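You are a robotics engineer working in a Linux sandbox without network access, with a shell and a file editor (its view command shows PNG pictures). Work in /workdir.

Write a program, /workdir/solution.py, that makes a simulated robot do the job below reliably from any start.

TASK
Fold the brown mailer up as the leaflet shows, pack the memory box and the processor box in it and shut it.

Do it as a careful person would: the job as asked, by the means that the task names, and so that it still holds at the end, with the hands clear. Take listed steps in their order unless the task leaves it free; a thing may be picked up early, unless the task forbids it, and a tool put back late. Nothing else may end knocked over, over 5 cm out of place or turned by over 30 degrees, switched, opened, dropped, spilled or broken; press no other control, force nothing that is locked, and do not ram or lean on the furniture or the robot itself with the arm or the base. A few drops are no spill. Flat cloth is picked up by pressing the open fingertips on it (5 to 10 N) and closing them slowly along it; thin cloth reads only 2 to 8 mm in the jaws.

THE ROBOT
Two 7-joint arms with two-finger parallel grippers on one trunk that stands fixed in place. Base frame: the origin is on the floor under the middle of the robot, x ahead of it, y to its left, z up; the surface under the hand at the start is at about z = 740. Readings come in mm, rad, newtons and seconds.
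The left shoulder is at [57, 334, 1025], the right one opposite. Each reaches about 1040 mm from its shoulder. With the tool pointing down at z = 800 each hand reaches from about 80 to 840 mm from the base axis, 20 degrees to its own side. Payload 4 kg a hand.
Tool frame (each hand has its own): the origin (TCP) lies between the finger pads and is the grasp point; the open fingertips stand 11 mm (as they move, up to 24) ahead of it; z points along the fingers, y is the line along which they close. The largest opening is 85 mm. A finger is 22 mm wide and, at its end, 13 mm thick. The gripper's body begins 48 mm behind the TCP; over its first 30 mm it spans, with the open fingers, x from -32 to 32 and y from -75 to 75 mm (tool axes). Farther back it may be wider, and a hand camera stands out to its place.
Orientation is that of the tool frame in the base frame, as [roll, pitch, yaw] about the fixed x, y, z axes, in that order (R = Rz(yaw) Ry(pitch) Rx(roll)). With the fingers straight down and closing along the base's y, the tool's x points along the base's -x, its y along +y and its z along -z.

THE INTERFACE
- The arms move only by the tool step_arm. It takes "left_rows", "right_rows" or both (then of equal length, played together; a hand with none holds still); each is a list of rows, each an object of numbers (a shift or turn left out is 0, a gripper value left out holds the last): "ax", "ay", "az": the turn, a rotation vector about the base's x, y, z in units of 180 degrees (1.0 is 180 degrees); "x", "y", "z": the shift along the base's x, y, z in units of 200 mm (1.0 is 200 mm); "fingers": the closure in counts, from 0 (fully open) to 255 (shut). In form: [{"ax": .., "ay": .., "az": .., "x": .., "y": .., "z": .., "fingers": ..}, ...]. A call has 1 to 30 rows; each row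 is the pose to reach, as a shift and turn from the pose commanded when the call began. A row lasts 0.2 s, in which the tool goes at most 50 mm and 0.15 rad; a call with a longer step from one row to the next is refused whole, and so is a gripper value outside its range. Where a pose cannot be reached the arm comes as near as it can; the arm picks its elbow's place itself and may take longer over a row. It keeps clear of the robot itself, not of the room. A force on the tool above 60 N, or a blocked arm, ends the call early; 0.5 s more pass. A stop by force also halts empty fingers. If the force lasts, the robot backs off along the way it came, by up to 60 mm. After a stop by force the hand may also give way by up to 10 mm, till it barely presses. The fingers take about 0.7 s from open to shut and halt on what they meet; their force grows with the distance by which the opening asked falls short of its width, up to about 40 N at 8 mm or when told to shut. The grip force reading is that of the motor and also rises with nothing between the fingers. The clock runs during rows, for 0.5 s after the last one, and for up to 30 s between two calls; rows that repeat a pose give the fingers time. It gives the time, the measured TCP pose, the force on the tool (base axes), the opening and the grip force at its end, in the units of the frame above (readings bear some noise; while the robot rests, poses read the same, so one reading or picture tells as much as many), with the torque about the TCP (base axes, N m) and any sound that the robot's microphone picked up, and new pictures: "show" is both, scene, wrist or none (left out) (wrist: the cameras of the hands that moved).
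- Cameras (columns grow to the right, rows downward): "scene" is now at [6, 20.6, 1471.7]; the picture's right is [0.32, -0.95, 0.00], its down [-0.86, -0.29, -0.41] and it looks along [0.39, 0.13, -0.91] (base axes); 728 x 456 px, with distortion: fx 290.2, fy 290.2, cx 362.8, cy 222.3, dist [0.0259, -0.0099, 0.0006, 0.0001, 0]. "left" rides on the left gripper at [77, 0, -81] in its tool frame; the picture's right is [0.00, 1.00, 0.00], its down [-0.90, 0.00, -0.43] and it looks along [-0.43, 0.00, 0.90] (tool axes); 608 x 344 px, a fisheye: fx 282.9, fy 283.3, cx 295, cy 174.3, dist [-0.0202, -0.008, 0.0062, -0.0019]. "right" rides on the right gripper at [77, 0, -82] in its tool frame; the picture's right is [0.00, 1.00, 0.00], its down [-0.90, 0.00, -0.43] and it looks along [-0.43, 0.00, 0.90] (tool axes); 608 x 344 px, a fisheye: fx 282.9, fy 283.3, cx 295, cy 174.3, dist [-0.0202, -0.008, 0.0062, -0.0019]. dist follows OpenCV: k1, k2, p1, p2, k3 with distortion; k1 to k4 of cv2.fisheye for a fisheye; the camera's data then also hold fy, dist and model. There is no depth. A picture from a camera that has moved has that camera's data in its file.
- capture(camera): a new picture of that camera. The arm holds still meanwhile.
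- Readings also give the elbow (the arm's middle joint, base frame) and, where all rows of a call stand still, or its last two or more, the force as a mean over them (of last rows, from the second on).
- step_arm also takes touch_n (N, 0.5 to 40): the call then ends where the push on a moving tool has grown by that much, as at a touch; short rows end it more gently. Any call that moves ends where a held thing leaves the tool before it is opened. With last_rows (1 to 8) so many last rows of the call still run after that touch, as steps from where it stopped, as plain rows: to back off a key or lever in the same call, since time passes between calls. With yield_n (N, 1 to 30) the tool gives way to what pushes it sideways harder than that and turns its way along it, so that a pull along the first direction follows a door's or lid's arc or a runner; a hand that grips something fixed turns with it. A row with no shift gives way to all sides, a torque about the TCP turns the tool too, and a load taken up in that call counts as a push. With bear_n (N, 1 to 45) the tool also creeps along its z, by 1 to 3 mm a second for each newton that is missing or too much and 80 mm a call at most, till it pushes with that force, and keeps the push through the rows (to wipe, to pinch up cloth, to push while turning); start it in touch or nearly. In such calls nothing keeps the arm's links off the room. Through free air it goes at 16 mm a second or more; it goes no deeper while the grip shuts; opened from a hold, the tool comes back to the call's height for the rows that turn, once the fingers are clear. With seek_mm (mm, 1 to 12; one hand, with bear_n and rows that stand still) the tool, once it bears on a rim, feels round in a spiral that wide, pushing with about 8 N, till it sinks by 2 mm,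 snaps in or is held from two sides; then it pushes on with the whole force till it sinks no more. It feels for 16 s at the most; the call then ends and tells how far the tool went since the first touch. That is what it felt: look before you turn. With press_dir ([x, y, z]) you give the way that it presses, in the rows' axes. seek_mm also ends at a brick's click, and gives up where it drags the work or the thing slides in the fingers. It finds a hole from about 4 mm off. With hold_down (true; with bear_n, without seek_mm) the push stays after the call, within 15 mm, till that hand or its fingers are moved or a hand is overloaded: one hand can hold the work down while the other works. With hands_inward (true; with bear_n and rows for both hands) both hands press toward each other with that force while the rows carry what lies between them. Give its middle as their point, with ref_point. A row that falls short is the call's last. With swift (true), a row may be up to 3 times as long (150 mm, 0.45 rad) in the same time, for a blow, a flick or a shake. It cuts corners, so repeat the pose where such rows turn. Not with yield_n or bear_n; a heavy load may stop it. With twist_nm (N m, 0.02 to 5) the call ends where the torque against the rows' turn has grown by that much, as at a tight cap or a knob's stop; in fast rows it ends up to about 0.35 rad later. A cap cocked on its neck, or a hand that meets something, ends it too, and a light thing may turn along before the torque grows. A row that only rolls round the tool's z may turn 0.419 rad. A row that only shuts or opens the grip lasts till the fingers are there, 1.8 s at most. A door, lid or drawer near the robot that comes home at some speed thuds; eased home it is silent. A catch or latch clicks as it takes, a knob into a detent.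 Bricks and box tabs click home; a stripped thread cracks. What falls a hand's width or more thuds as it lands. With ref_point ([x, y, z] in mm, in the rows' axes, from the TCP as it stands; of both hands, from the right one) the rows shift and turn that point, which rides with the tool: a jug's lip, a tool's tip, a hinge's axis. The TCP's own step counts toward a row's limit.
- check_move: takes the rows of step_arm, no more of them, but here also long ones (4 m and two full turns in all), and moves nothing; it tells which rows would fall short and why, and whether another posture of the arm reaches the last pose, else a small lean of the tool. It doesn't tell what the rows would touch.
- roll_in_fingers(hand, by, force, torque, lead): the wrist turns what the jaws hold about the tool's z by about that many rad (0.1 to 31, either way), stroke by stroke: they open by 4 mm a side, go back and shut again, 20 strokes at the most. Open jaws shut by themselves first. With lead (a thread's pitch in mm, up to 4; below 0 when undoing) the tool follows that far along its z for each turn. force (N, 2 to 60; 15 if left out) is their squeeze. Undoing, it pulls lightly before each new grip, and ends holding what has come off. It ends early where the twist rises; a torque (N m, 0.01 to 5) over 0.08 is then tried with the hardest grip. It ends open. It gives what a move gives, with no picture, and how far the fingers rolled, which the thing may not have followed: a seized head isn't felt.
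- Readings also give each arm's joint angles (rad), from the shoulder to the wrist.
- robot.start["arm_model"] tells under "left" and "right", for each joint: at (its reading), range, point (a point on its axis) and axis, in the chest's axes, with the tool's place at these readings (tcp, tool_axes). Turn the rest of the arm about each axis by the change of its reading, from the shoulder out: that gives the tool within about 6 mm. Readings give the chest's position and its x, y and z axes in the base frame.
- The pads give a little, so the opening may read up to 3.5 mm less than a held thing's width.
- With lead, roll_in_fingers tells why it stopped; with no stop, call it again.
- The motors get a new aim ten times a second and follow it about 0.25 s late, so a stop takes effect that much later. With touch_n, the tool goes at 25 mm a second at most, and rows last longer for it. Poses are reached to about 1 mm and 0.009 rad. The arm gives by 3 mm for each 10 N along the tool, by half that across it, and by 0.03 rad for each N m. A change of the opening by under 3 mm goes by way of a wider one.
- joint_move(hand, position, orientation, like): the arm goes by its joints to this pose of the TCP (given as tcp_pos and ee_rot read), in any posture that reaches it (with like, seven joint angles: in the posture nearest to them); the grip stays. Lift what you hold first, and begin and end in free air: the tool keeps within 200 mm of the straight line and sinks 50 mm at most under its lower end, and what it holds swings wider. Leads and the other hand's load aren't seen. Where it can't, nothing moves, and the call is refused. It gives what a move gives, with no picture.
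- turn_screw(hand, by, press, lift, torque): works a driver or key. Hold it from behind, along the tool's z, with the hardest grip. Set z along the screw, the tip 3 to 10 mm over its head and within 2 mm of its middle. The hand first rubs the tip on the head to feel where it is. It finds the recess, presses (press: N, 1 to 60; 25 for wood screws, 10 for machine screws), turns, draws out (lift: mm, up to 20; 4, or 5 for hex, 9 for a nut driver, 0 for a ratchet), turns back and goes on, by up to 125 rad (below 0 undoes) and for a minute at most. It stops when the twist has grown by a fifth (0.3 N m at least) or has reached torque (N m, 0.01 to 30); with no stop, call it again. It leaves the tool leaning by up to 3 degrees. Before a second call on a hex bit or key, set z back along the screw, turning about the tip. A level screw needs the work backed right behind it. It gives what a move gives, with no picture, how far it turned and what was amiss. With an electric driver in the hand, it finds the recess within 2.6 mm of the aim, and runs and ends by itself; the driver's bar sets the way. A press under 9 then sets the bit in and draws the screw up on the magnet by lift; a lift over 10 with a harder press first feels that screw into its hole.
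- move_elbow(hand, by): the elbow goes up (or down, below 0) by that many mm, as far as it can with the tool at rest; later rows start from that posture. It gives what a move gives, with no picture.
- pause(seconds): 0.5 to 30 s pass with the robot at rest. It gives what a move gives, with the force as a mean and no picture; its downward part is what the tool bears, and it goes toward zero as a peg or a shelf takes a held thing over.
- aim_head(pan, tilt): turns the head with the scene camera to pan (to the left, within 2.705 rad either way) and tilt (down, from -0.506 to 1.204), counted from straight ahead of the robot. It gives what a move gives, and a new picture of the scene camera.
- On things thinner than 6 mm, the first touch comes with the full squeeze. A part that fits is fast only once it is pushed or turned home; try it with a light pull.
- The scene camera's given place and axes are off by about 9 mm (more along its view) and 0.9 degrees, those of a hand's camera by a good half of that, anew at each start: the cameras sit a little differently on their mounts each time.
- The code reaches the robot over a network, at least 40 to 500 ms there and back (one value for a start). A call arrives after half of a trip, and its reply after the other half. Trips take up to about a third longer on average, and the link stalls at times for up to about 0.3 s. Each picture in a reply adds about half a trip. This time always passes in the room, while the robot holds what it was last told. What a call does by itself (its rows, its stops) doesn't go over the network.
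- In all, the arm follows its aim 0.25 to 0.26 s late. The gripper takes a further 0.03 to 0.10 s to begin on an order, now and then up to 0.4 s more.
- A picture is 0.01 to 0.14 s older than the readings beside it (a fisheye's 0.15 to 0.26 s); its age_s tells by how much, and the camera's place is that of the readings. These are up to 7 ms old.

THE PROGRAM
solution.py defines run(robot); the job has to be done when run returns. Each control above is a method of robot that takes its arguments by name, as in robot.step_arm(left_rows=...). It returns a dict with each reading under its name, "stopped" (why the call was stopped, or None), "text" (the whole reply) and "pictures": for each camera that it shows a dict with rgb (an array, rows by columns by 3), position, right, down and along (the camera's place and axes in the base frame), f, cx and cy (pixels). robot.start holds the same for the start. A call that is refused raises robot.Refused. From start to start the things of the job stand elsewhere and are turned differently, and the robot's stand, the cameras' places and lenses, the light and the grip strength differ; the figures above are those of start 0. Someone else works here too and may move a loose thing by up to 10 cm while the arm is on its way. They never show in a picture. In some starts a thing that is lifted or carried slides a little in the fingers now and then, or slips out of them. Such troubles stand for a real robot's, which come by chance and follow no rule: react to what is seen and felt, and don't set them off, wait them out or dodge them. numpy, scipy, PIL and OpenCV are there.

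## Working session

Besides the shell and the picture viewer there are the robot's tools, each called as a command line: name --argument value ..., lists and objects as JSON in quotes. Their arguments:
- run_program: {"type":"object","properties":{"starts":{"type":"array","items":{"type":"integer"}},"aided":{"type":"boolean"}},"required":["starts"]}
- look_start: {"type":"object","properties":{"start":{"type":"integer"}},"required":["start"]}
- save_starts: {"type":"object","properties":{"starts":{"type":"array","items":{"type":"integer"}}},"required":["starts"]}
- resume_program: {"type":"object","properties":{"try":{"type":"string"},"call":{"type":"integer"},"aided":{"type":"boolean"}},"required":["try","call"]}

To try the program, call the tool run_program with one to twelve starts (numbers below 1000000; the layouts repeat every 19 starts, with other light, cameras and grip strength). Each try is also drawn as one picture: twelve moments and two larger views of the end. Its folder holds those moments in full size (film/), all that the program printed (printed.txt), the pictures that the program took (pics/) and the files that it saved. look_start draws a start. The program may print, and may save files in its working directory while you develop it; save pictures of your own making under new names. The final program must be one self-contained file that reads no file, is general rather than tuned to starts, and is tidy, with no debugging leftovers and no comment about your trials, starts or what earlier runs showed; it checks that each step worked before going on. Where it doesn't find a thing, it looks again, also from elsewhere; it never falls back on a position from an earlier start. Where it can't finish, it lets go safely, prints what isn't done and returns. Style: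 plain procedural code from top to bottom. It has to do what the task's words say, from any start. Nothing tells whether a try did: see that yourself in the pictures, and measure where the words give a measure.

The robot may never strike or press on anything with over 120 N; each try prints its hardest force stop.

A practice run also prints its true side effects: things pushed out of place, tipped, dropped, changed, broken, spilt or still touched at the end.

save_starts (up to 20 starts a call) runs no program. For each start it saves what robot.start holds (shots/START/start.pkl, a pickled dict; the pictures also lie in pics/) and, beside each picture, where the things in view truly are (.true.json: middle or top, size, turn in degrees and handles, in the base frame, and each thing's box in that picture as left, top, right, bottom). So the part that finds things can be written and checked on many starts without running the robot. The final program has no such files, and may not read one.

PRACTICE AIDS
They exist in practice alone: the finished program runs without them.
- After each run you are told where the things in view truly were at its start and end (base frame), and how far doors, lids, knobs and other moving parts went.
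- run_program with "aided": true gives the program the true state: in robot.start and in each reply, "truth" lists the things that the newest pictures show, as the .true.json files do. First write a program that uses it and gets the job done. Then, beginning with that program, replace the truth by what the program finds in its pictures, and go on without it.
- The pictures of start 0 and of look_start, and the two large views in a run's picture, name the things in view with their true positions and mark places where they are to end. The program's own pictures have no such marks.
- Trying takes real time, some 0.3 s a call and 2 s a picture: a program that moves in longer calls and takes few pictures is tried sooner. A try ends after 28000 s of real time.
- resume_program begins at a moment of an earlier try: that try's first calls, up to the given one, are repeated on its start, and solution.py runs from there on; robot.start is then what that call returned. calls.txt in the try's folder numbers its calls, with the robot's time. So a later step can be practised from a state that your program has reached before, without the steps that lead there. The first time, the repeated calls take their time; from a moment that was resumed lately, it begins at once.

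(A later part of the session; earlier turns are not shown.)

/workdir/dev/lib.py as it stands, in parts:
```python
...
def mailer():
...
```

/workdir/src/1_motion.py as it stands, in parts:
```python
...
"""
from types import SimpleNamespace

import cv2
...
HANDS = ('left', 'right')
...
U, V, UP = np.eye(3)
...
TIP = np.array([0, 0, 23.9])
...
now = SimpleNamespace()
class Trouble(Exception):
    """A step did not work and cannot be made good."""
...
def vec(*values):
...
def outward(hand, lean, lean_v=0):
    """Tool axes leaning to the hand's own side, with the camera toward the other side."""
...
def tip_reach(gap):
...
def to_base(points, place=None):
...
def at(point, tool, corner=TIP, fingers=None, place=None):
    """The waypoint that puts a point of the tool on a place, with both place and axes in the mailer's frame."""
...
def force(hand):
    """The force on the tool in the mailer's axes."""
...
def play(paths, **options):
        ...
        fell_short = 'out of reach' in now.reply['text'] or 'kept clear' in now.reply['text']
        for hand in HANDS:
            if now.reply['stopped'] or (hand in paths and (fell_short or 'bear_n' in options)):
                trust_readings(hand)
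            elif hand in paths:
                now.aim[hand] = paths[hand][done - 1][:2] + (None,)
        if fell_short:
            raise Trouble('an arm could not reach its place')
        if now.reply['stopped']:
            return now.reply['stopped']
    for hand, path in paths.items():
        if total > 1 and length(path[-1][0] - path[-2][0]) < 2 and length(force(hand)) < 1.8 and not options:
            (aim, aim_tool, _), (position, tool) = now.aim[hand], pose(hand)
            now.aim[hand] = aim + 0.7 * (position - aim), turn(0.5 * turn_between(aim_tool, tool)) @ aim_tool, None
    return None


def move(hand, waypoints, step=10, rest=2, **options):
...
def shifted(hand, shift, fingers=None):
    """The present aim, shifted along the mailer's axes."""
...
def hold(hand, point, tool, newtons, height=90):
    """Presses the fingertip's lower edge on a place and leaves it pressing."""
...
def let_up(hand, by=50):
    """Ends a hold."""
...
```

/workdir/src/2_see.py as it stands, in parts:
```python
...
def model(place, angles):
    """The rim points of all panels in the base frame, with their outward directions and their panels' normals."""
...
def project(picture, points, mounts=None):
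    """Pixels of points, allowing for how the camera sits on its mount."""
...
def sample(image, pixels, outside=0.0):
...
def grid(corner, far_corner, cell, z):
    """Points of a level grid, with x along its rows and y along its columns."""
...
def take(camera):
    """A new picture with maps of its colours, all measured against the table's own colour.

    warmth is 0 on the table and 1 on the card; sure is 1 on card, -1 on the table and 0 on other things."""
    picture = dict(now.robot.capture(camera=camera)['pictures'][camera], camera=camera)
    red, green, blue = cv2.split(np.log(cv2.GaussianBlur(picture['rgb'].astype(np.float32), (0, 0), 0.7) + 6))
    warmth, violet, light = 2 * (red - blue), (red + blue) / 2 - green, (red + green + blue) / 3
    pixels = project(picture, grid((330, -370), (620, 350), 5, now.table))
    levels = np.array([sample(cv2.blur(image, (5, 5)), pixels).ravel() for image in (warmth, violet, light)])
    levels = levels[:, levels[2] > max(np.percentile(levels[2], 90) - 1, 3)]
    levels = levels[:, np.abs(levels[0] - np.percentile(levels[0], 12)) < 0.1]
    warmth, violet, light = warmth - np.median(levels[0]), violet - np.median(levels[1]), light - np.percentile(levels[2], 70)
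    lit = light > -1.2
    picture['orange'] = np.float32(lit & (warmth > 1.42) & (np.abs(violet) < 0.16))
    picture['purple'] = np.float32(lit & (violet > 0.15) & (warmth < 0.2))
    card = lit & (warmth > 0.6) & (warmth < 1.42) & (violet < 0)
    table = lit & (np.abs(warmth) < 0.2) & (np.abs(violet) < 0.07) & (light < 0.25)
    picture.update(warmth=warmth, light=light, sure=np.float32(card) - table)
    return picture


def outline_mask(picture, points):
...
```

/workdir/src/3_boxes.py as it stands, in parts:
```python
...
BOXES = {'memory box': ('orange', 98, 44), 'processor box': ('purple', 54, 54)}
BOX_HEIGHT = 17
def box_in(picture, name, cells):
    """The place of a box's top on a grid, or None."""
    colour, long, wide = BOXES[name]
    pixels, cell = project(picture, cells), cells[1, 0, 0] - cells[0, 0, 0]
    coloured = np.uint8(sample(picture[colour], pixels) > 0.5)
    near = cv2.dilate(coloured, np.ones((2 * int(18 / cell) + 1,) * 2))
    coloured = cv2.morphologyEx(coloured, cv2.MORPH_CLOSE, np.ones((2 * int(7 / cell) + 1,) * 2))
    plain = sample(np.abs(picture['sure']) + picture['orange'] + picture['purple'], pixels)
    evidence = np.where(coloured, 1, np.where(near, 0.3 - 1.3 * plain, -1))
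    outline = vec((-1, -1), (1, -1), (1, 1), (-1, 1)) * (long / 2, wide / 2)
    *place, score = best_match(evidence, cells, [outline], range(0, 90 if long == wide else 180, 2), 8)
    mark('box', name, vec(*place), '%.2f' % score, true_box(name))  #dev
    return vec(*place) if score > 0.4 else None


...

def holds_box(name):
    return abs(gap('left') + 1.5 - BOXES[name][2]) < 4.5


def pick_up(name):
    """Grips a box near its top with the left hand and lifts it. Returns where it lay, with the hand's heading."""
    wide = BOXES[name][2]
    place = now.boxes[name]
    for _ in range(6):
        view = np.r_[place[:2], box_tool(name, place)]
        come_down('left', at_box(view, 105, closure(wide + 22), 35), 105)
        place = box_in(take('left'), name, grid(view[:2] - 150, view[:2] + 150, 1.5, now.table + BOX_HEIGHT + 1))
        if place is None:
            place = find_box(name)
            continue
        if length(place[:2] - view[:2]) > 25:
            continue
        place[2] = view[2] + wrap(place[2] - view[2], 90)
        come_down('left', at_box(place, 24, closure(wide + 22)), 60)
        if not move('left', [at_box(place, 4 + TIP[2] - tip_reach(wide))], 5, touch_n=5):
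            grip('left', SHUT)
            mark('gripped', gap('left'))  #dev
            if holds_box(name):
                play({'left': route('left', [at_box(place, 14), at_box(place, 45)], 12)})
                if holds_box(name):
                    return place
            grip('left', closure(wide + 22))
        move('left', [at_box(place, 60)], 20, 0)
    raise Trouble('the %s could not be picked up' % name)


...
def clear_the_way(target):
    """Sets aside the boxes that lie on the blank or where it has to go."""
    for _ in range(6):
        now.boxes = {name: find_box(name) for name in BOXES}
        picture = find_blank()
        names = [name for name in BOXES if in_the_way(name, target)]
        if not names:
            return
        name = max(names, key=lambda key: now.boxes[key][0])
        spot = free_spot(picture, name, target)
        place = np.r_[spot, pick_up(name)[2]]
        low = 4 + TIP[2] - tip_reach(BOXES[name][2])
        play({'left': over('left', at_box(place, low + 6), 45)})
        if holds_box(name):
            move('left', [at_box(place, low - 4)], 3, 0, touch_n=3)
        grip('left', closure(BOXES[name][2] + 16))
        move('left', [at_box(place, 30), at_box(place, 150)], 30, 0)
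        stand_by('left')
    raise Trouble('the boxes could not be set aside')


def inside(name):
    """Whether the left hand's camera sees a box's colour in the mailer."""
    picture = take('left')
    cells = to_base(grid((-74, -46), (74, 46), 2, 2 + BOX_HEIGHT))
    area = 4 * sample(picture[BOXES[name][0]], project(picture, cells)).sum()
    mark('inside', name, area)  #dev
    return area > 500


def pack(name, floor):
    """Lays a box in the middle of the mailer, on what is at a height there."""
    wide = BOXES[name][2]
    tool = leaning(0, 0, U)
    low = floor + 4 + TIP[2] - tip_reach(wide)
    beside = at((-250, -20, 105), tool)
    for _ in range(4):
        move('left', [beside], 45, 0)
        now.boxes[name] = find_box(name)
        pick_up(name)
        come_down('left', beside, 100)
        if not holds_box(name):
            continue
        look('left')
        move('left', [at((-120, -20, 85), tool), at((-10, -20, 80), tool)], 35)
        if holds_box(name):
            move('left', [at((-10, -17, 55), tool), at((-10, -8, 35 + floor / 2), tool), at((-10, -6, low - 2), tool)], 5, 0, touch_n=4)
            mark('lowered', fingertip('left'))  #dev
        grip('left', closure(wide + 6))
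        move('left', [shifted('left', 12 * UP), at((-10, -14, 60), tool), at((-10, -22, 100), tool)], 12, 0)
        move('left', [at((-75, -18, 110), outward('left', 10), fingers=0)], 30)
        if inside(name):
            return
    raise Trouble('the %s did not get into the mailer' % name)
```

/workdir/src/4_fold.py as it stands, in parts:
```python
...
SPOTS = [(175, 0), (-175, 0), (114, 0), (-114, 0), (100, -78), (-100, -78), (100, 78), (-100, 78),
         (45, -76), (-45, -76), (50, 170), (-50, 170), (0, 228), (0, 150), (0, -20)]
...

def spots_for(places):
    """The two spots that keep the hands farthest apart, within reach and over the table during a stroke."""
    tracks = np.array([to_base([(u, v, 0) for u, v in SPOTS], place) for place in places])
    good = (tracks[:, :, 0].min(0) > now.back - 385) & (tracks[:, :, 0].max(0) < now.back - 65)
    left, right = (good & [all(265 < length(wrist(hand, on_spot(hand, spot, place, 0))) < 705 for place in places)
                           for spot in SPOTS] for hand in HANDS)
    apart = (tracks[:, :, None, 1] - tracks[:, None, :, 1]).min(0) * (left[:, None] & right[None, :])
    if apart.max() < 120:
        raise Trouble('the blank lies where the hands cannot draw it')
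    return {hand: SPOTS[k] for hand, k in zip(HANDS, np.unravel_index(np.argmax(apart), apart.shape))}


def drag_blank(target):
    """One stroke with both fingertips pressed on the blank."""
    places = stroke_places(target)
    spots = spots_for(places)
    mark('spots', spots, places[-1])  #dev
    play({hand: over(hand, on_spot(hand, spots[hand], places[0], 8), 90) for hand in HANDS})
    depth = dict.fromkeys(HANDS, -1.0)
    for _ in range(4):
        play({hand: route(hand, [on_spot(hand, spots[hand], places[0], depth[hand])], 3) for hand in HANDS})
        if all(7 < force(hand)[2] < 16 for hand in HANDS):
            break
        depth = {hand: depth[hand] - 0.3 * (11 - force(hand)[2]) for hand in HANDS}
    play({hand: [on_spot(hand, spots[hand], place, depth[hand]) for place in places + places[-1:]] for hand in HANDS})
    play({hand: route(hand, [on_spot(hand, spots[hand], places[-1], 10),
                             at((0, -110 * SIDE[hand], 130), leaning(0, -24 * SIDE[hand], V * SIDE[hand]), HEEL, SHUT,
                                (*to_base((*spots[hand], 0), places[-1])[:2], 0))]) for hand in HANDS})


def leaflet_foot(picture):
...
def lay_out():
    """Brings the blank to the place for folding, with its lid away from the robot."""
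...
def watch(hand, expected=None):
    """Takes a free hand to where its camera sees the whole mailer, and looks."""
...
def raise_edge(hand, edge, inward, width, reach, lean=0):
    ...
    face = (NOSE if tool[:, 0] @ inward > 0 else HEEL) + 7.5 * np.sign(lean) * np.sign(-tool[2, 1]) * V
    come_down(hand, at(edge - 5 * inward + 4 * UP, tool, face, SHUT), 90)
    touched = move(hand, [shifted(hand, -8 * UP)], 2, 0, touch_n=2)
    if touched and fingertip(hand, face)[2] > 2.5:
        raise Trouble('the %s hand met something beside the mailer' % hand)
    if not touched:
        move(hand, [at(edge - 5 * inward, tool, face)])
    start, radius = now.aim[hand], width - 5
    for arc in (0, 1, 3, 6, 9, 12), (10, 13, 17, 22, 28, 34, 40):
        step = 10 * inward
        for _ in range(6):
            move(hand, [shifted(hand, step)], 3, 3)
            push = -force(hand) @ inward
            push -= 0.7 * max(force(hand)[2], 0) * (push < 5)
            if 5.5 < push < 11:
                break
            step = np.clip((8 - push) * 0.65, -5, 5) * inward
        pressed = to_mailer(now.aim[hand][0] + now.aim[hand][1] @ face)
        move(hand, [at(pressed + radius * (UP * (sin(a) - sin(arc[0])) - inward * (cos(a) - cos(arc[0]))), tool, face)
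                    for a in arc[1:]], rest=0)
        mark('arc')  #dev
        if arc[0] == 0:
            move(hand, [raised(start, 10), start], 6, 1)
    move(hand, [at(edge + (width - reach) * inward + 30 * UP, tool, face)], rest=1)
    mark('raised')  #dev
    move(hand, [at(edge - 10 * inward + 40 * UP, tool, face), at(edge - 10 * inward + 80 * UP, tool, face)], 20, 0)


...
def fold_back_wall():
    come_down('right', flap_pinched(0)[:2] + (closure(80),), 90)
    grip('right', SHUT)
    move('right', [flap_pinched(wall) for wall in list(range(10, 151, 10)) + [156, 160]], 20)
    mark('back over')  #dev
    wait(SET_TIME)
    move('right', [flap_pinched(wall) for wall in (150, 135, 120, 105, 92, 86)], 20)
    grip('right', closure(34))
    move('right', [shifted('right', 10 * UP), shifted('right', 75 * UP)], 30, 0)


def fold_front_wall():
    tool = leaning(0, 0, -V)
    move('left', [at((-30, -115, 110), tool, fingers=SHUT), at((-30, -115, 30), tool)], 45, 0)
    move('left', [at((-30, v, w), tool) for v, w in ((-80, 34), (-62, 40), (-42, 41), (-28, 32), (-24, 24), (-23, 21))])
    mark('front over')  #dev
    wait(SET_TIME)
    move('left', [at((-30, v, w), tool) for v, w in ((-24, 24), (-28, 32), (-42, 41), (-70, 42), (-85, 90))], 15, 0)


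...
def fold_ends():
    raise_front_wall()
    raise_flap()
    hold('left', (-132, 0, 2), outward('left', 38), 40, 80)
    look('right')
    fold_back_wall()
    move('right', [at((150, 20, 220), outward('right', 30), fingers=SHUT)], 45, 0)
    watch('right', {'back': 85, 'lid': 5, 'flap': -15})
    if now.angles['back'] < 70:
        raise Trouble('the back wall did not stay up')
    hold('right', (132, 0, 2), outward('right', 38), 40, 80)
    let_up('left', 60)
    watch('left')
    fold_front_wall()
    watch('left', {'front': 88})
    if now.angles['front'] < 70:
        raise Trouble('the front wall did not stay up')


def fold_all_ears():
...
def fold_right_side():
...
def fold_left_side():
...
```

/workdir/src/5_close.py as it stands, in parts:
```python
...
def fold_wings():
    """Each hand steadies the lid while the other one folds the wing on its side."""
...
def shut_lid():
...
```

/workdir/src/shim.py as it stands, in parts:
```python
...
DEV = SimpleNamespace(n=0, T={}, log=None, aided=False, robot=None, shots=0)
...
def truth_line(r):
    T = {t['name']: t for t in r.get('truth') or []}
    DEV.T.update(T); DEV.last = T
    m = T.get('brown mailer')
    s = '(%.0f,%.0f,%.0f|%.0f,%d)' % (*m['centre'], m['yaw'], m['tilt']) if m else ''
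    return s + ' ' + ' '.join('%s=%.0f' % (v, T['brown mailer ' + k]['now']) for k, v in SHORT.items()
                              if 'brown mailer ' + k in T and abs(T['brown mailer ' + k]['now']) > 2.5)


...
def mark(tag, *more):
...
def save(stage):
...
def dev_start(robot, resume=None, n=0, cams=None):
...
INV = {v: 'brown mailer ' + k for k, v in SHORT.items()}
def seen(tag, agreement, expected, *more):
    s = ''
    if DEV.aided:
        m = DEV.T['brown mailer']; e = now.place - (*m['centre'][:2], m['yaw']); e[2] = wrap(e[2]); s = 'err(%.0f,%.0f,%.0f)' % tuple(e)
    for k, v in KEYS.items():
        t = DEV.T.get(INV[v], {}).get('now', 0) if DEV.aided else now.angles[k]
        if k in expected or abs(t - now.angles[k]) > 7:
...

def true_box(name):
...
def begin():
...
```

View /workdir/tmp/a.png

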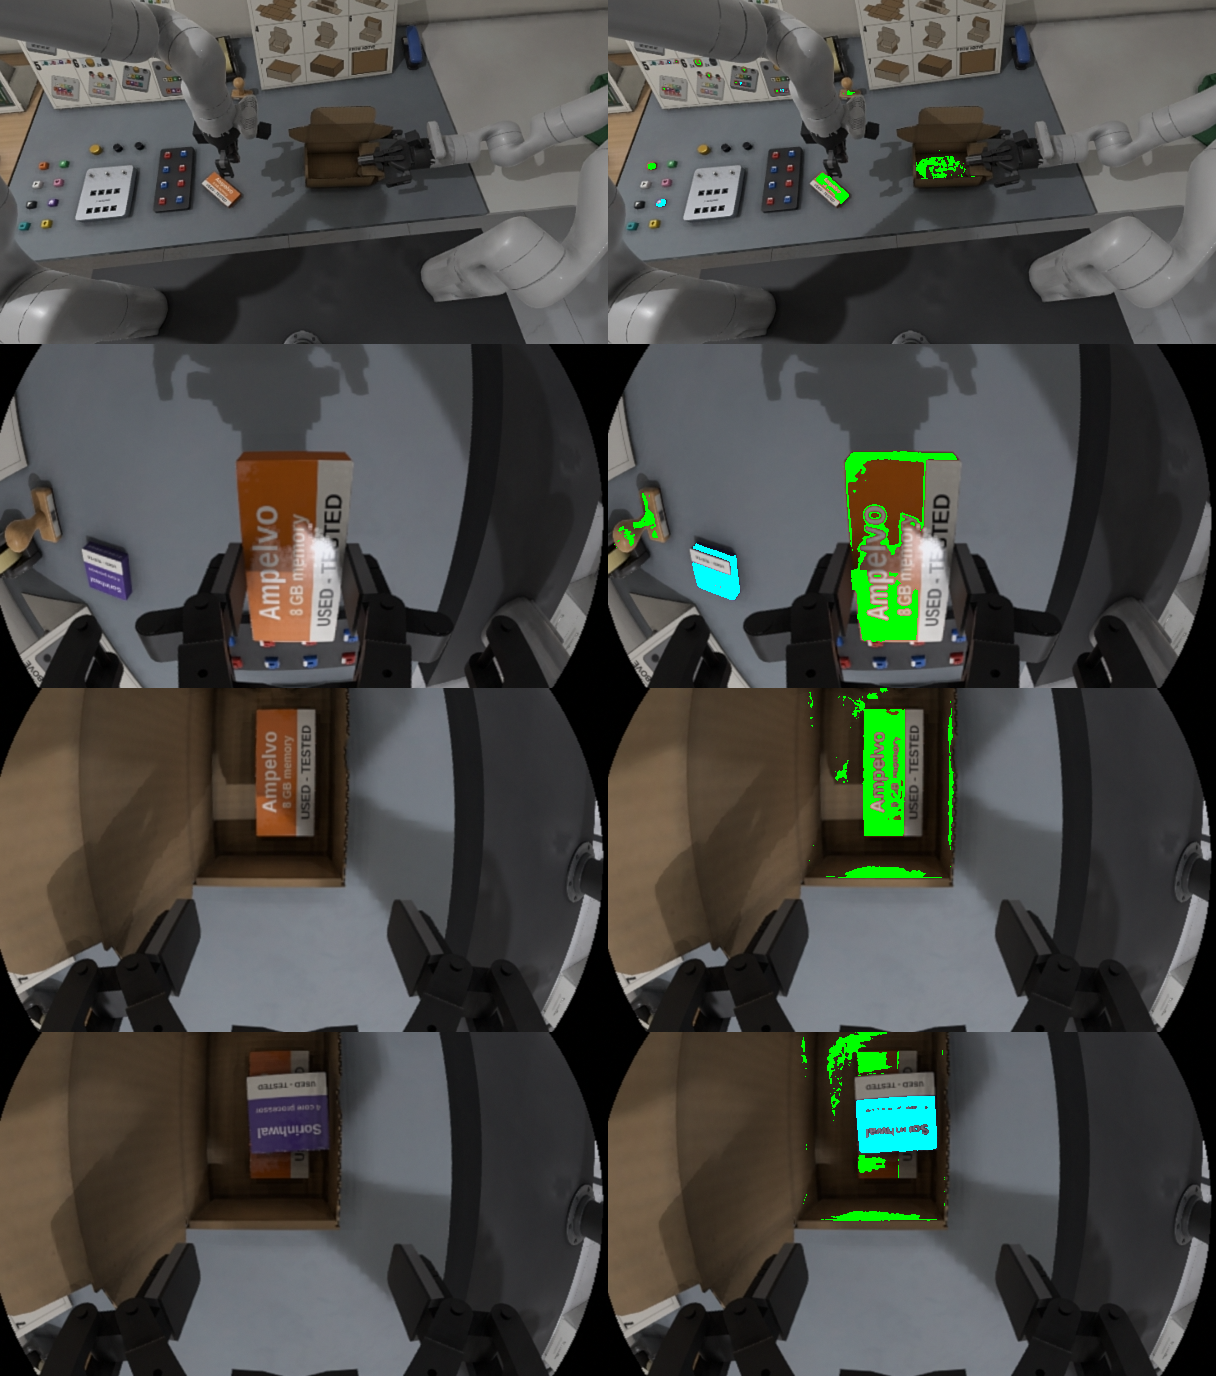

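```bash
cd /workdir; python3 - <<'E'
import re
def sub(f,a,b,n=1):
    s=open(f).read(); assert s.count(a)>=1,(f,a); open(f,'w').write(s.replace(a,b) if n==0 else s.replace(a,b,n))
M,S,B,F,C=['src/'+x for x in ('1_motion.py','2_see.py','3_boxes.py','4_fold.py','5_close.py')]
sub(M,"from types import SimpleNamespace\n","import re\nfrom types import SimpleNamespace\n")
sub(M,"""        if now.reply['stopped']:
            return now.reply['stopped']
""","""        if now.reply['stopped'] and 'left the tool' in now.reply['stopped']:
            done += int(re.search(r'in row (\\d+)', now.reply['text'])[1]) - 1 - count
        elif now.reply['stopped']:
            return now.reply['stopped']
""")
sub(S,"np.float32(lit & (warmth > 1.42) & (np.abs(violet) < 0.16))","np.float32(lit & (warmth > 1.42) & (violet < 0.16) & (violet > 0.04 - 0.14 * warmth))")
sub(B,"""    coloured = np.uint8(sample(picture[colour], pixels) > 0.5)
""","""    folded = outline_mask(picture, model(now.place, now.angles)[0]) * (now.angles['back'] > 45)
    coloured = np.uint8(sample(picture[colour] - folded, pixels) > 0.5)
""")
sub(B,'''    """Whether the left hand's camera sees a box's colour in the mailer."""
    picture = take('left')
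    cells = to_base(grid((-74, -46), (74, 46), 2, 2 + BOX_HEIGHT))
    area = 4 * sample(picture[BOXES[name][0]], project(picture, cells)).sum()
    mark('inside', name, area)  #dev
    return area > 500
''','''    """Whether the left hand's camera sees the memory box's white label or the processor box's colour in the mailer."""
    picture = take('left')
    sign = picture['purple'] if name == 'processor box' else np.float32(picture['warmth'] < 0.6)
    area = 4 * sample(sign, project(picture, to_base(grid((-70, -44), (70, 44), 2, 2 + BOX_HEIGHT)))).sum()
    mark('inside', name, area, true_box(name))  #dev
    return area > 400
''')
sub(B,"""4 + TIP[2] - tip_reach(wide))], 5, touch_n=5):""","""grip_height(name))], 5, touch_n=5):""")
sub(B,"low = 4 + TIP[2] - tip_reach(BOXES[name][2])","low = grip_height(name)")
sub(B,"low = floor + 4 + TIP[2] - tip_reach(wide)","low = floor + grip_height(name)")
sub(B,"def holds_box(name):","""def grip_height(name):
    return 6 + TIP[2] - tip_reach(BOXES[name][2])


def holds_box(name):""")
sub(B,"""            move('left', [at((-10, -17, 55), tool), at((-10, -8, 35 + floor / 2), tool), at((-10, -6, low - 2), tool)], 5, 0, touch_n=4)
""","""            move('left', [at((-10, -17, 58), tool), at((-10, -2, low + 22), tool), at((-10, 0, low + 14), tool)], 7)
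            for above in (10, 6, 3, 0, -3):
                if force('left')[2] > 3:
                    break
                move('left', [at((-10, 0, low + above), tool)], rest=1)
""")
sub(B,"""move('left', [shifted('left', 12 * UP), at((-10, -14, 60), tool), at((-10, -22, 100), tool)], 12, 0)""",
"""move('left', [at((-10, 0, low + 22), tool), at((-10, -14, 65), tool), at((-10, -22, 100), tool)], 10, 0)""")
# raise_edge
sub(F,"for arc in (0, 1, 3, 6, 9, 12), (10, 13, 17, 22, 28, 34, 40):","for arc in (0, 1, 3, 6, 9, 12), (6, 8, 11, 14, 17, 21), (12, 15, 19, 24, 29, 35, 40):")
sub(F,"""        if arc[0] == 0:
""","""        if arc[-1] < 40:
""")
sub(F,"""30 * UP, tool, face)], rest=1)
    mark('raised')""","""28 * UP, tool, face)], 5, 1, touch_n=6)
    mark('raised')""")
sub(F,"list(range(10, 151, 10)) + [156, 160]], 20)","list(range(10, 151, 10)) + [157, 163, 167, 170]], 20)")
sub(F,"for wall in (150, 135, 120, 105, 92, 86)], 20)","for wall in (160, 150, 135, 120, 105, 96, 92)], 20)")
sub(F,"""at((-30, -115, 30), tool)], 45, 0)""","""at((-30, -115, 26), tool)], 45, 0)""")
sub(F,"((-80, 34), (-62, 40), (-42, 41), (-28, 32), (-24, 24), (-23, 21))","((-80, 33), (-62, 40), (-42, 41), (-28, 32), (-24, 22), (-23, 15))")
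sub(F,"def spots_for(places):","def spots_for(places, spots):")
sub(F,"for u, v in SPOTS], place)","for u, v in spots], place)")
sub(F,"for spot in SPOTS] for hand","for spot in spots] for hand")
sub(F,"{hand: SPOTS[k] for","{hand: spots[k] for")
sub(F,"def drag_blank(target):","def drag_blank(target, choice):")
sub(F,"spots = spots_for(places)","spots = spots_for(places, choice)")
sub(F,"        drag_blank(target)\n","        drag_blank(target, SPOTS)\n")
sub(F,"""                                (*to_base((*spots[hand], 0), places[-1])[:2], 0))]) for hand in HANDS})
""","""                                (*to_base((*spots[hand], 0), places[-1])[:2], 0))]) for hand in HANDS})
    now.place = places[-1]
""")
sub(F,"""        raise Trouble('the back wall did not stay up')
    hold('right', (132, 0, 2), outward('right', 38), 40, 80)
    let_up('left', 60)
    watch('left')
""","""        raise Trouble('the back wall did not stay up')
    let_up('left', 60)
    if now.place[0] < 400:
        drag_blank(vec(420, *now.place[1:]), SPOTS[:2])
        watch('right')
    hold('right', (134, 0, 2), outward('right', 38), 40, 80)
    watch('left')
""")
sub(F,"hold('left', (-132, 0, 2), outward('left', 38), 40, 80)","hold('left', (-135, -3, 2), outward('left', 38), 40, 80)")
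# logging: only report angles that are fresh
sub('src/shim.py',"t = DEV.T.get(INV[v], {}).get('now', 0) if DEV.aided else now.angles[k]","t = DEV.fresh.get(INV[v], {}).get('now', now.angles[k]) if DEV.aided else now.angles[k]")
sub('src/shim.py',"DEV.T.update(T); DEV.last = T","DEV.T.update(T); DEV.fresh = {**getattr(DEV, 'last', {}), **T}; DEV.last = T")
E
cat > src/exp.py <<'E'

def run(robot):
    dev_start(robot)
    try:
        begin(); save('begun')
        lay_out(); save('laid_out')
        fold_ends(); save('ends')
        fold_all_ears(); save('ears')
        fold_right_side(); save('right')
        assert now.clicked
        fold_left_side(); save('left')
        pack('memory box', 2); pack('processor box', 19); save('packed')
        fold_wings(); save('wings')
        shut_lid()
        watch('left', {'lid': 90, 'flap': 90, 'left wing': 90, 'right wing': 90})
    except Exception as e:
        import traceback
        print(repr(e), [f.name + str(f.lineno) for f in traceback.extract_tb(e.__traceback__)][1:4])
E
bash dev/b.sh
```

```text
(no output)
```

run_program --starts '[10,6,12,2]' --aided true

```text
start 10: the program ran to its end; ended at 126 s after 71 calls; force stops 0; side effects: none; picture: runs/072_start10/film.png
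truly, at the start (base frame, mm): brown mailer middle [455.0, -89.0, 741.0], turned 176.0 degrees; memory box middle [321.0, 141.0, 748.0], turned -135.0 degrees; brown mailer inside top [454.0, -93.0, 742.0], turned 176.0 degrees; processor box middle [457.0, 129.0, 748.0], turned -18.0 degrees; key switch middle [439.0, 274.0, 756.0], turned -90.0 degrees; key switch middle [439.0, 316.0, 756.0], turned -90.0 degrees; small knob middle [483.0, 402.0, 748.0], turned -90.0 degrees; key switch middle [395.0, 274.0, 756.0], turned -90.0 degrees; key switch middle [395.0, 316.0, 756.0], turned -90.0 degrees; rubber stamp middle [635.0, 115.0, 779.0], turned -100.0 degrees; leaflet middle [737.0, 460.0, 873.0], turned -90.0 degrees; switch holder middle [373.0, 295.0, 747.0], turned -90.0 degrees; small knob middle [483.0, 460.0, 748.0], turned -90.0 degrees; brown mailer lid middle [444.0, -245.0, 741.0], turned to -0.0 degrees (shut 90.0, open 0.0); key switch middle [351.0, 274.0, 756.0], turned -90.0 degrees; key switch middle [351.0, 316.0, 756.0], turned -90.0 degrees
truly, at the end (base frame, mm): brown mailer middle [455.0, -89.0, 741.0], turned 176.0 degrees; memory box middle [321.0, 141.0, 748.0], turned -135.0 degrees; brown mailer inside top [454.0, -93.0, 742.0], turned 176.0 degrees; processor box middle [505.0, 116.0, 748.0], turned -16.0 degrees; brown mailer front wall middle [460.0, -10.0, 741.0], turned to 0.0 degrees (shut 90.0, open 0.0); rubber stamp middle [635.0, 115.0, 779.0], turned -100.0 degrees; key switch middle [439.0, 274.0, 756.0], turned -90.0 degrees; brown mailer left front ear middle [565.0, -19.0, 741.0], turned to 0.0 degrees (shut 90.0, open 0.0); key switch middle [395.0, 274.0, 756.0], turned -90.0 degrees; brown mailer right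 front ear middle [354.0, -5.0, 741.0], turned to 0.0 degrees (shut 90.0, open 0.0); key switch middle [439.0, 316.0, 756.0], turned -90.0 degrees; key switch middle [351.0, 274.0, 756.0], turned -90.0 degrees; switch holder middle [373.0, 295.0, 747.0], turned -90.0 degrees; key switch middle [395.0, 316.0, 756.0], turned -90.0 degrees; key switch middle [307.0, 274.0, 756.0], turned -90.0 degrees; brown mailer tuck flap middle [440.0, -320.0, 741.0], turned to -0.0 degrees (shut 90.0, open 0.0)
truly, parts that move: brown mailer lid turns from 90 (shut) to 0 (open) degrees: -0 at the start, -0 to -0 on the way, -0 at the end; brown mailer tuck flap turns from 90 (shut) to 0 (open) degrees: -0 at the start, -0 to -0 on the way, -0 at the end; brown mailer front wall turns from 90 (shut) to 0 (open) degrees: 0 at the start, 0 to 0 on the way, 0 at the end; brown mailer back wall turns from 90 (shut) to 0 (open) degrees: -0 at the start, -0 to -0 on the way, 0 at the end; brown mailer left outer wall turns from 90 (shut) to 0 (open) degrees: -0 at the start, -0 to -0 on the way, 0 at the end; brown mailer left front ear turns from 90 (shut) to 0 (open) degrees: -0 at the start, -0 to -0 on the way, 0 at the end; brown mailer left back ear turns from 90 (shut) to 0 (open) degrees: 0 at the start, 0 to 0 on the way, 0 at the end; brown mailer left wall top turns from 90 (shut) to 0 (open) degrees: -0 at the start, -0 to -0 on the way, -0 at the end
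Trouble('the processor box could not be picked up') ['lay_out820', 'clear_the_way685', 'pick_up643']

start 6: the program ran to its end; ended at 355 s after 167 calls; force stops 0; side effects: none; picture: runs/072_start6/film.png
truly, at the start (base frame, mm): brown mailer middle [384.0, -249.0, 741.0], turned -125.0 degrees; memory box middle [255.0, 42.0, 748.0], turned 73.0 degrees; brown mailer inside top [387.0, -252.0, 742.0], turned -125.0 degrees; processor box middle [402.0, 45.0, 748.0], turned 69.0 degrees; brown mailer right lid wing middle [458.0, -420.0, 741.0], turned to 0.0 degrees (shut 90.0, open 0.0); brown mailer tuck flap middle [574.0, -381.0, 741.0], turned to -0.0 degrees (shut 90.0, open 0.0); brown mailer left front ear middle [380.0, -119.0, 741.0], turned to -0.0 degrees (shut 90.0, open 0.0); stapler arm middle [759.0, -445.0, 781.0], turned to -0.0 degrees (shut 0.0, open 9.0); brown mailer lid middle [513.0, -339.0, 741.0], turned to -0.0 degrees (shut 90.0, open 0.0); brown mailer left inner wall middle [483.0, -106.0, 741.0], turned to -0.0 degrees (shut 90.0, open 0.0); brown mailer left wall top middle [466.0, -131.0, 741.0], turned to -0.0 degrees (shut 90.0, open 0.0); stapler middle [760.0, -445.0, 756.0], turned 175.0 degrees; brown mailer left outer wall middle [449.0, -156.0, 741.0], turned to 0.0 degrees (shut 90.0, open 0.0); brown mailer right back ear middle [387.0, -380.0, 741.0], turned to 0.0 degrees (shut 90.0, open 0.0); brown mailer front wall middle [319.0, -205.0, 741.0], turned to 0.0 degrees (shut 90.0, open 0.0); brown mailer back wall middle [449.0, -294.0, 741.0], turned to 0.0 degrees (shut 90.0, open 0.0)
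truly, at the end (base frame, mm): brown mailer middle [401.0, -144.0, 741.0], turned -109.0 degrees; memory box middle [297.0, 173.0, 748.0], turned 72.0 degrees; brown mailer inside top [405.0, -145.0, 742.0], turned -109.0 degrees; processor box middle [544.0, 130.0, 748.0], turned 69.0 degrees; brown mailer front wall middle [327.0, -118.0, 747.0], turned to 13.2 degrees (shut 90.0, open 0.0); brown mailer right front ear middle [294.0, -218.0, 747.0], turned to 0.1 degrees (shut 90.0, open 0.0); brown mailer right outer wall middle [364.0, -251.0, 741.0], turned to 0.1 degrees (shut 90.0, open 0.0); brown mailer right wall top middle [354.0, -280.0, 741.0], turned to -0.1 degrees (shut 90.0, open 0.0); brown mailer back wall middle [476.0, -170.0, 741.0], turned to 0.0 degrees (shut 90.0, open 0.0); brown mailer left front ear middle [363.0, -19.0, 747.0], turned to -0.0 degrees (shut 90.0, open 0.0); brown mailer right back ear middle [439.0, -269.0, 741.0], turned to 0.4 degrees (shut 90.0, open 0.0); brown mailer right inner wall middle [344.0, -308.0, 741.0], turned to 0.1 degrees (shut 90.0, open 0.0); brown mailer left outer wall middle [438.0, -36.0, 741.0], turned to 0.0 degrees (shut 90.0, open 0.0); brown mailer left inner wall middle [458.0, 21.0, 741.0], turned to 0.0 degrees (shut 90.0, open 0.0); brown mailer left wall top middle [448.0, -7.0, 741.0], turned to -0.1 degrees (shut 90.0, open 0.0); brown mailer left back ear middle [509.0, -69.0, 741.0], turned to 1.1 degrees (shut 90.0, open 0.0)
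truly, parts that move: brown mailer right lid wing turns from 90 (shut) to 0 (open) degrees: 0 at the start, 0 to 0.2 on the way, 0.2 at the end; brown mailer tuck flap turns from 90 (shut) to 0 (open) degrees: -0 at the start, -0 to -0 on the way, -0 at the end; brown mailer left front ear turns from 90 (shut) to 0 (open) degrees: -0 at the start, -0 to -0 on the way, -0 at the end; stapler arm turns from 0 (shut) to 9 (open) degrees: -0 at the start, -0 to -0 on the way, -0 at the end; brown mailer lid turns from 90 (shut) to 0 (open) degrees: -0 at the start, -0.2 to 0.1 on the way, -0 at the end; brown mailer left inner wall turns from 90 (shut) to 0 (open) degrees: -0 at the start, -0 to 0.7 on the way, 0 at the end; brown mailer left wall top turns from 90 (shut) to 0 (open) degrees: -0 at the start, -0.6 to -0 on the way, -0.1 at the end; brown mailer left outer wall turns from 90 (shut) to 0 (open) degrees: 0 at the start, -0.1 to 0.6 on the way, 0 at the end
Trouble('the front wall could not be raised') ['fold_ends975', 'raise_front_wall960']

start 12: the program ran to its end; ended at 345 s after 155 calls; force stops 1, the hardest at 60 N; side effects: none; picture: runs/072_start12/film.png
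truly, at the start (base frame, mm): brown mailer middle [556.0, 42.0, 741.0], turned 146.0 degrees; memory box middle [464.0, 270.0, 748.0], turned -144.0 degrees; brown mailer inside top [554.0, 39.0, 742.0], turned 146.0 degrees; processor box middle [616.0, 245.0, 748.0], turned 124.0 degrees; brown mailer right lid wing middle [386.0, -35.0, 741.0], turned to 0.0 degrees (shut 90.0, open 0.0); key switch middle [495.0, 424.0, 756.0], turned -90.0 degrees; brown mailer right back ear middle [425.0, 37.0, 741.0], turned to 0.0 degrees (shut 90.0, open 0.0); key switch middle [451.0, 424.0, 756.0], turned -90.0 degrees; key switch middle [539.0, 424.0, 756.0], turned -90.0 degrees; brown mailer lid middle [469.0, -88.0, 741.0], turned to -0.0 degrees (shut 90.0, open 0.0); key switch middle [495.0, 466.0, 756.0], turned -90.0 degrees; key switch middle [451.0, 466.0, 756.0], turned -90.0 degrees; key switch middle [407.0, 424.0, 756.0], turned -90.0 degrees; key switch middle [539.0, 466.0, 756.0], turned -90.0 degrees; switch holder middle [473.0, 445.0, 747.0], turned -90.0 degrees; brown mailer tuck flap middle [427.0, -150.0, 741.0], turned to -0.0 degrees (shut 90.0, open 0.0)
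truly, at the end (base frame, mm): brown mailer middle [545.0, -132.0, 741.0], turned -97.0 degrees; memory box middle [464.0, 270.0, 748.0], turned -144.0 degrees; brown mailer inside top [549.0, -133.0, 742.0], turned -97.0 degrees; processor box middle [616.0, 245.0, 748.0], turned 124.0 degrees; brown mailer front wall middle [467.0, -123.0, 746.0], turned to 9.4 degrees (shut 90.0, open 0.0); brown mailer right front ear middle [455.0, -228.0, 745.0], turned to 0.3 degrees (shut 90.0, open 0.0); brown mailer right outer wall middle [531.0, -245.0, 741.0], turned to 0.0 degrees (shut 90.0, open 0.0); brown mailer right wall top middle [527.0, -276.0, 741.0], turned to -0.1 degrees (shut 90.0, open 0.0); brown mailer back wall middle [623.0, -142.0, 741.0], turned to -0.0 degrees (shut 90.0, open 0.0); brown mailer left front ear middle [481.0, -18.0, 745.0], turned to 0.1 degrees (shut 90.0, open 0.0); brown mailer right back ear middle [609.0, -247.0, 741.0], turned to 0.5 degrees (shut 90.0, open 0.0); brown mailer left outer wall middle [559.0, -19.0, 741.0], turned to 0.0 degrees (shut 90.0, open 0.0); brown mailer right inner wall middle [523.0, -305.0, 741.0], turned to 0.1 degrees (shut 90.0, open 0.0); brown mailer left inner wall middle [566.0, 40.0, 741.0], turned to 0.1 degrees (shut 90.0, open 0.0); brown mailer left wall top middle [562.0, 11.0, 741.0], turned to -0.1 degrees (shut 90.0, open 0.0); brown mailer left back ear middle [634.0, -37.0, 741.0], turned to 0.3 degrees (shut 90.0, open 0.0)
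truly, parts that move: brown mailer right lid wing turns from 90 (shut) to 0 (open) degrees: 0 at the start, 0 to 0.3 on the way, 0.3 at the end; brown mailer right back ear turns from 90 (shut) to 0 (open) degrees: 0 at the start, 0 to 0.6 on the way, 0.5 at the end; brown mailer lid turns from 90 (shut) to 0 (open) degrees: -0 at the start, -0.2 to 0.1 on the way, 0 at the end; brown mailer tuck flap turns from 90 (shut) to 0 (open) degrees: -0 at the start, -0 to 0.3 on the way, 0.3 at the end; brown mailer back wall turns from 90 (shut) to 0 (open) degrees: -0 at the start, -0.1 to 0.2 on the way, -0 at the end; brown mailer front wall turns from 90 (shut) to 0 (open) degrees: 0 at the start, -0.4 to 26.8 on the way, 9.4 at the end; brown mailer right outer wall turns from 90 (shut) to 0 (open) degrees: -0 at the start, -0 to 0.6 on the way, 0 at the end; brown mailer right front ear turns from 90 (shut) to 0 (open) degrees: -0 at the start, -0 to 0.4 on the way, 0.3 at the end
Trouble('the front wall could not be raised') ['fold_ends975', 'raise_front_wall960']

start 2: the program ran to its end; ended at 135 s after 73 calls; force stops 0; side effects: none; picture: runs/072_start2/film.png
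truly, at the start (base frame, mm): brown mailer middle [535.0, -241.0, 741.0], turned -107.0 degrees; memory box middle [461.0, 62.0, 748.0], turned -97.0 degrees; brown mailer inside top [538.0, -243.0, 742.0], turned -107.0 degrees; processor box middle [625.0, -34.0, 750.0], turned -143.0 degrees; key switch middle [545.0, 224.0, 756.0], turned -90.0 degrees; key switch middle [501.0, 224.0, 756.0], turned -90.0 degrees; key switch middle [589.0, 224.0, 756.0], turned -90.0 degrees; key switch middle [457.0, 224.0, 756.0], turned -90.0 degrees; switch holder middle [523.0, 245.0, 747.0], turned -90.0 degrees; key switch middle [545.0, 266.0, 756.0], turned -90.0 degrees; key switch middle [501.0, 266.0, 756.0], turned -90.0 degrees; key switch middle [589.0, 266.0, 756.0], turned -90.0 degrees; key switch middle [457.0, 266.0, 756.0], turned -90.0 degrees; brown mailer left inner wall middle [586.0, -75.0, 741.0], turned to -0.0 degrees (shut 90.0, open 0.0); brown mailer right inner wall middle [483.0, -408.0, 741.0], turned to -0.0 degrees (shut 90.0, open 0.0); brown mailer right wall top middle [492.0, -379.0, 741.0], turned to -0.0 degrees (shut 90.0, open 0.0)
truly, at the end (base frame, mm): brown mailer middle [546.0, -225.0, 741.0], turned -111.0 degrees; memory box middle [461.0, 62.0, 748.0], turned -97.0 degrees; brown mailer inside top [550.0, -226.0, 742.0], turned -111.0 degrees; processor box middle [688.0, 7.0, 748.0], turned -141.0 degrees; brown mailer left inner wall middle [607.0, -62.0, 741.0], turned to -0.2 degrees (shut 90.0, open 0.0); brown mailer left wall top middle [597.0, -90.0, 741.0], turned to -0.2 degrees (shut 90.0, open 0.0); rubber stamp middle [785.0, 65.0, 779.0], turned -100.0 degrees; brown mailer left outer wall middle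 [586.0, -118.0, 741.0], turned to 0.2 degrees (shut 90.0, open 0.0); brown mailer left back ear middle [655.0, -153.0, 741.0], turned to 0.0 degrees (shut 90.0, open 0.0); brown mailer left front ear middle [511.0, -99.0, 741.0], turned to 0.0 degrees (shut 90.0, open 0.0); brown mailer left lid wing middle [728.0, -189.0, 741.0], turned to 0.0 degrees (shut 90.0, open 0.0); key switch middle [589.0, 224.0, 756.0], turned -90.0 degrees; brown mailer back wall middle [620.0, -253.0, 741.0], turned to -0.0 degrees (shut 90.0, open 0.0); key switch middle [545.0, 224.0, 756.0], turned -90.0 degrees; brown mailer lid middle [693.0, -280.0, 741.0], turned to 0.0 degrees (shut 90.0, open 0.0); tape dispenser middle [920.0, 110.0, 776.0], turned -170.0 degrees
truly, parts that move: brown mailer left inner wall turns from 90 (shut) to 0 (open) degrees: -0 at the start, -0.2 to -0 on the way, -0.2 at the end; brown mailer right inner wall turns from 90 (shut) to 0 (open) degrees: -0 at the start, -0 to -0 on the way, -0 at the end; brown mailer right wall top turns from 90 (shut) to 0 (open) degrees: -0 at the start, -0 to -0 on the way, -0 at the end; brown mailer right outer wall turns from 90 (shut) to 0 (open) degrees: -0 at the start, -0 to -0 on the way, 0 at the end; brown mailer right front ear turns from 90 (shut) to 0 (open) degrees: -0 at the start, -0 to -0 on the way, 0 at the end; brown mailer right back ear turns from 90 (shut) to 0 (open) degrees: 0 at the start, 0 to 0 on the way, 0 at the end; brown mailer front wall turns from 90 (shut) to 0 (open) degrees: -0 at the start, -0 to -0 on the way, 0 at the end; brown mailer back wall turns from 90 (shut) to 0 (open) degrees: 0 at the start, 0 to 0.2 on the way, -0 at the end
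Trouble('the processor box could not be picked up') ['lay_out820', 'clear_the_way685', 'pick_up643']
```

```bash
cd /workdir; sed -n '/^\[26\]/,/^\[44\]/p' runs/072_start10/log.txt | cut -c1-170; echo; sed -n '/STAGE laid_out/,$p' runs/072_start12/log.txt | grep -v " capture" | cut -c1-170 | head -60
```

```text
[26]  capture TRUE (455,-89,741|176,0)  taken
## [26] box memory box [320. 132.  44.] 0.54 true(321,141,748|45,0)  
[27]  capture TRUE (455,-89,741|176,0)  taken
## [27] box processor box [452. 132.  62.] 0.58 true(457,129,748|162,0)  
[28]  capture TRUE (455,-89,741|176,0)  taken
## [28] blank 0.92  [454.3 -89.3 176.2] true(455,-89,741|176,0) 
## [28] spot [566.  188.  740.1] 76.72559356689453  
[29] 60.1 step_arm L tip[  48.1 -235.1  105.3] F[ 0.1 -0.4  0.5] g76 
[30]  capture TRUE (455,-89,741|176,0)  taken
## [30] box processor box [458. 129.  74.] 0.78 true(457,129,748|162,0)  
[31] 62.3 step_arm L tip[  10.1 -218.3   23.8] F[-0.2  0.6  0.5] g76 
[32] 63.9 step_arm L tip[   9.8 -217.8   11.4] F[ 0.5 -0.6 -0.2] g76 
[33] 65.5 step_arm L tip[   9.  -217.3   16.9] F[-0.  -1.   0.9] g0 stopped in row 1 (left hand): the held thing left the tool; the commanded pose is now the measured one
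[34] 66.3 step_arm L tip[   8.8 -217.2   16.9] F[ 0.1  0.1 10.9] g0 
## [34] gripped 0.0 L[ 0.1  0.1 10.9] 
[35] 68.3 step_arm L tip[   8.7 -216.7   16.8] F[-0.2  0.1  0.1] g76 
[36] 69.5 step_arm L tip[   9.7 -219.1   59.8] F[-0.8  0.  -0.1] g76 
[37] 73.8 step_arm L tip[   2.4 -250.7  105.1] F[-0.   0.1 -0.5] g76 
[38]  capture TRUE (455,-89,741|176,0)  taken
## [38] box processor box [458.  130.5  74. ] 0.73 true(458,131,748|162,0)  
[39] 76.0 step_arm L tip[  10.3 -221.3   23.2] F[-0.3  0.3 -0.4] g76 
[40] 77.6 step_arm L tip[  10.4 -219.9   11.9] F[-0.4 -0.2  0.5] g76 
[41] 79.3 step_arm L tip[   9.7 -219.5   16.8] F[0.8 0.7 9.6] g0 
## [41] gripped 0.1 L[0.8 0.7 9.6] 
[42] 81.3 step_arm L tip[   9.8 -219.5   16.8] F[-0.6 -0.3  0.6] g76 
[43] 82.5 step_arm L tip[  13.1 -219.3   61.5] F[ 0.2  0.1 -0.3] g76 
[44] 84.6 step_arm L tip[   5.  -253.9  105.6] F[-1.   0.5  0.1] g76 

## STAGE laid_out call 60 time 144.9
[61] 149.8 step_arm R tip[15.6 19.4 13.7] F[ 0.3 -0.5  0.2] g0 
[62] 152.1 step_arm R tip[15.6 19.6  8.6] F[ 4.4 -7.3 38.9] g0 
[63] 156.5 step_arm L tip[ -30.9 -122.7    4.5] F[1.7 0.4 0.5] g0 
[64] 158.4 step_arm L tip[ -31.5 -123.     0.2] F[ 0.5 -0.5 -0.6] g0 stopped in row 5 (left hand): TOUCH
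[65] 160.8 step_arm L tip[ -30.5 -117.     0.3] F[-1.  -6.2  3.5] g0 
[66] 162.8 step_arm L tip[ -30.6 -116.     9.1] F[ 0.4 -6.4  0. ] g0 
## [67] arc L[ 0.4 -6.4  0. ] R[ 3.7 -4.5 38.5]  (474,-124,741|-91,0) F=9
[68] 165.4 step_arm L tip[ -30.8 -122.2    0.2] F[-0.8 -0.1  1.5] g0 
[69] 167.8 step_arm L tip[ -30.8 -116.9    0.1] F[-1.9 -4.6  3.5] g0 
[70] 169.7 step_arm L tip[ -30.9 -116.8    0.2] F[ -1.3 -10.9   4.8] g0 
[71] 171.7 step_arm L tip[ -31.7 -113.9   10.4] F[ -2.3 -11.9   0.5] g0 
## [72] arc L[ -2.3 -11.9   0.5] R[ 2.4 -2.4 37.8]  (476,-123,741|-92,0) F=10
[73] 174.6 step_arm L tip[ -31.9 -122.8    0.2] F[-0.9  0.6  1.6] g0 
[74] 177.0 step_arm L tip[ -31.7 -114.5    0.4] F[-1.  -3.3  1. ] g0 
[75] 179.1 step_arm L tip[ -31.5 -114.4    0.1] F[-2.5 -6.7  4.2] g0 
[76] 181.3 step_arm L tip[ -32.1 -109.7   20.8] F[ -2.5 -13.2   2.3] g0 
## [77] arc L[ -2.5 -13.2   2.3] R[ 2.5 -1.8 39.7]  (477,-123,741|-92,0) F=22
[78] 183.4 step_arm L tip[ -31.6 -106.6   20.4] F[-0.9  0.8  0.4] g0 stopped in row 3 (right hand): the force on the tool passed its limit at 60 N (the readings are from 
## [79] raised R[ 1.9 -0.8  4.2]  (479,-123,741|-93,0) F=6
[80] 186.1 step_arm L tip[ -30.1 -128.3   81.2] F[-0.4  0.6 -0.4] g0 
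[81] 190.9 step_arm L tip[-150.8  -15.7  130. ] F[ 0.1 -0.6 -0.8] g0 
## [83] SEEN left 0.95 (479,-123,-93) err(-0,0,0) F=4/6
[84] 197.3 step_arm L tip[ -31.3 -123.6    3.7] F[ 0.5 -0.2 -0.4] g0 
[85] 199.1 step_arm L tip[ -30.2 -123.5    0.1] F[0.2 0.1 0.6] g0 stopped in row 4 (left hand): TOUCH
[86] 201.5 step_arm L tip[ -29.5 -112.9    0.2] F[-0.   0.1  0.3] g0 
[87] 203.4 step_arm L tip[ -28.9 -108.     0.2] F[1.6 0.7 1.8] g0 
[88] 205.4 step_arm L tip[ -30.3 -102.5    0. ] F[-0.   0.3  0.4] g0 
[89] 207.6 step_arm L tip[-30.2 -98.2   0.3] F[-0.8  0.4 -0.4] g0 
[90] 209.6 step_arm L tip[-30.  -93.1   0.4] F[ 1.1  0.4 -0.5] g0 
[91] 211.6 step_arm L tip[-30.2 -87.6   0.4] F[-0.5 -0.6  0.4] g0 
[92] 213.6 step_arm L tip[-30.  -86.8  10.7] F[-0.4  0.1  0.3] g0 
## [93] arc   (508,-127,741|-96,0) F=6
[94] 217.2 step_arm L tip[ -29.9 -123.5    0.1] F[ 0.5  0.  -0.4] g0 
[95] 219.6 step_arm L tip[ -29.8 -114.2    0.3] F[-0.6  0.2 -0.5] g0 
[96] 221.6 step_arm L tip[ -29.9 -110.     0.1] F[ 1.  -1.   2.3] g0 
[97] 223.6 step_arm L tip[ -29.6 -104.     0.1] F[0.4 0.2 0.9] g0 
[98] 225.5 step_arm L tip[-30.  -99.7   0.3] F[ 0.5 -0.9  2.6] g0 
[99] 227.5 step_arm L tip[-30.7 -94.    0.1] F[ 1.1  1.  -0.3] g0 
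[100] 229.4 step_arm L tip[-30.  -89.2   0. ] F[0.1 0.2 0.5] g0 
[101] 231.5 step_arm L tip[-30.  -86.2  12.9] F[ 0.9 -0.5  0.1] g0 
## [102] arc   (508,-127,741|-96,0) F=6
[103] 235.2 step_arm L tip[ -29.9 -122.7    0.5] F[0.6 0.  0.8] g0 
[104] 237.6 step_arm L tip[ -30.6 -113.2    0.2] F[-0.3  0.6  0.1] g0 
[105] 239.6 step_arm L tip[ -30.8 -108.3    0.3] F[-0.2 -0.   0.4] g0 
[106] 241.6 step_arm L tip[ -30.7 -103.     0.3] F[ 1.2 -0.5  0.4] g0 
[107] 243.6 step_arm L tip[-30.7 -99.   -0.1] F[ 0.7 -1.6  2.1] g0 
[108] 245.6 step_arm L tip[-31.3 -93.1   0.1] F[ 0.4  0.6 -1.1] g0 
[109] 247.5 step_arm L tip[-31.1 -88.    0.1] F[-0.1  0.4  0.1] g0 
[110] 249.7 step_arm L tip[-30.5 -77.5  22.4] F[0.4 0.  1. ] g0 
## [111] arc   (509,-127,741|-96,0) F=7
[112] 252.6 step_arm L tip[-29.8 -56.4  28.4] F[-1.1  0.2 -0.1] g0 
## [113] raised   (509,-127,741|-96,0) F=7
[114] 255.6 step_arm L tip[ -29.  -128.    79.8] F[0.2 0.5 0. ] g0 
[115] 260.5 step_arm L tip[-149.2  -14.4  129.5] F[-0.8 -0.6  0.2] g0 
## [117] SEEN left 0.27 (457,-121,-96) err(-52,6,-0) F=97/7
## [119] SEEN left 0.95 (508,-126,-96) err(-1,1,-0) F=6/7
[120] 273.9 step_arm L tip[ -29.4 -123.6    2.8] F[ 0.  -1.   0.1] g0 
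[121] 275.8 step_arm L tip[ -30.1 -123.4    0.1] F[0.3 0.4 1. ] g0 stopped in row 5 (left hand): TOUCH
[122] 278.2 step_arm L tip[ -29.5 -113.7    0.2] F[0.2 0.3 0.5] g0 
```

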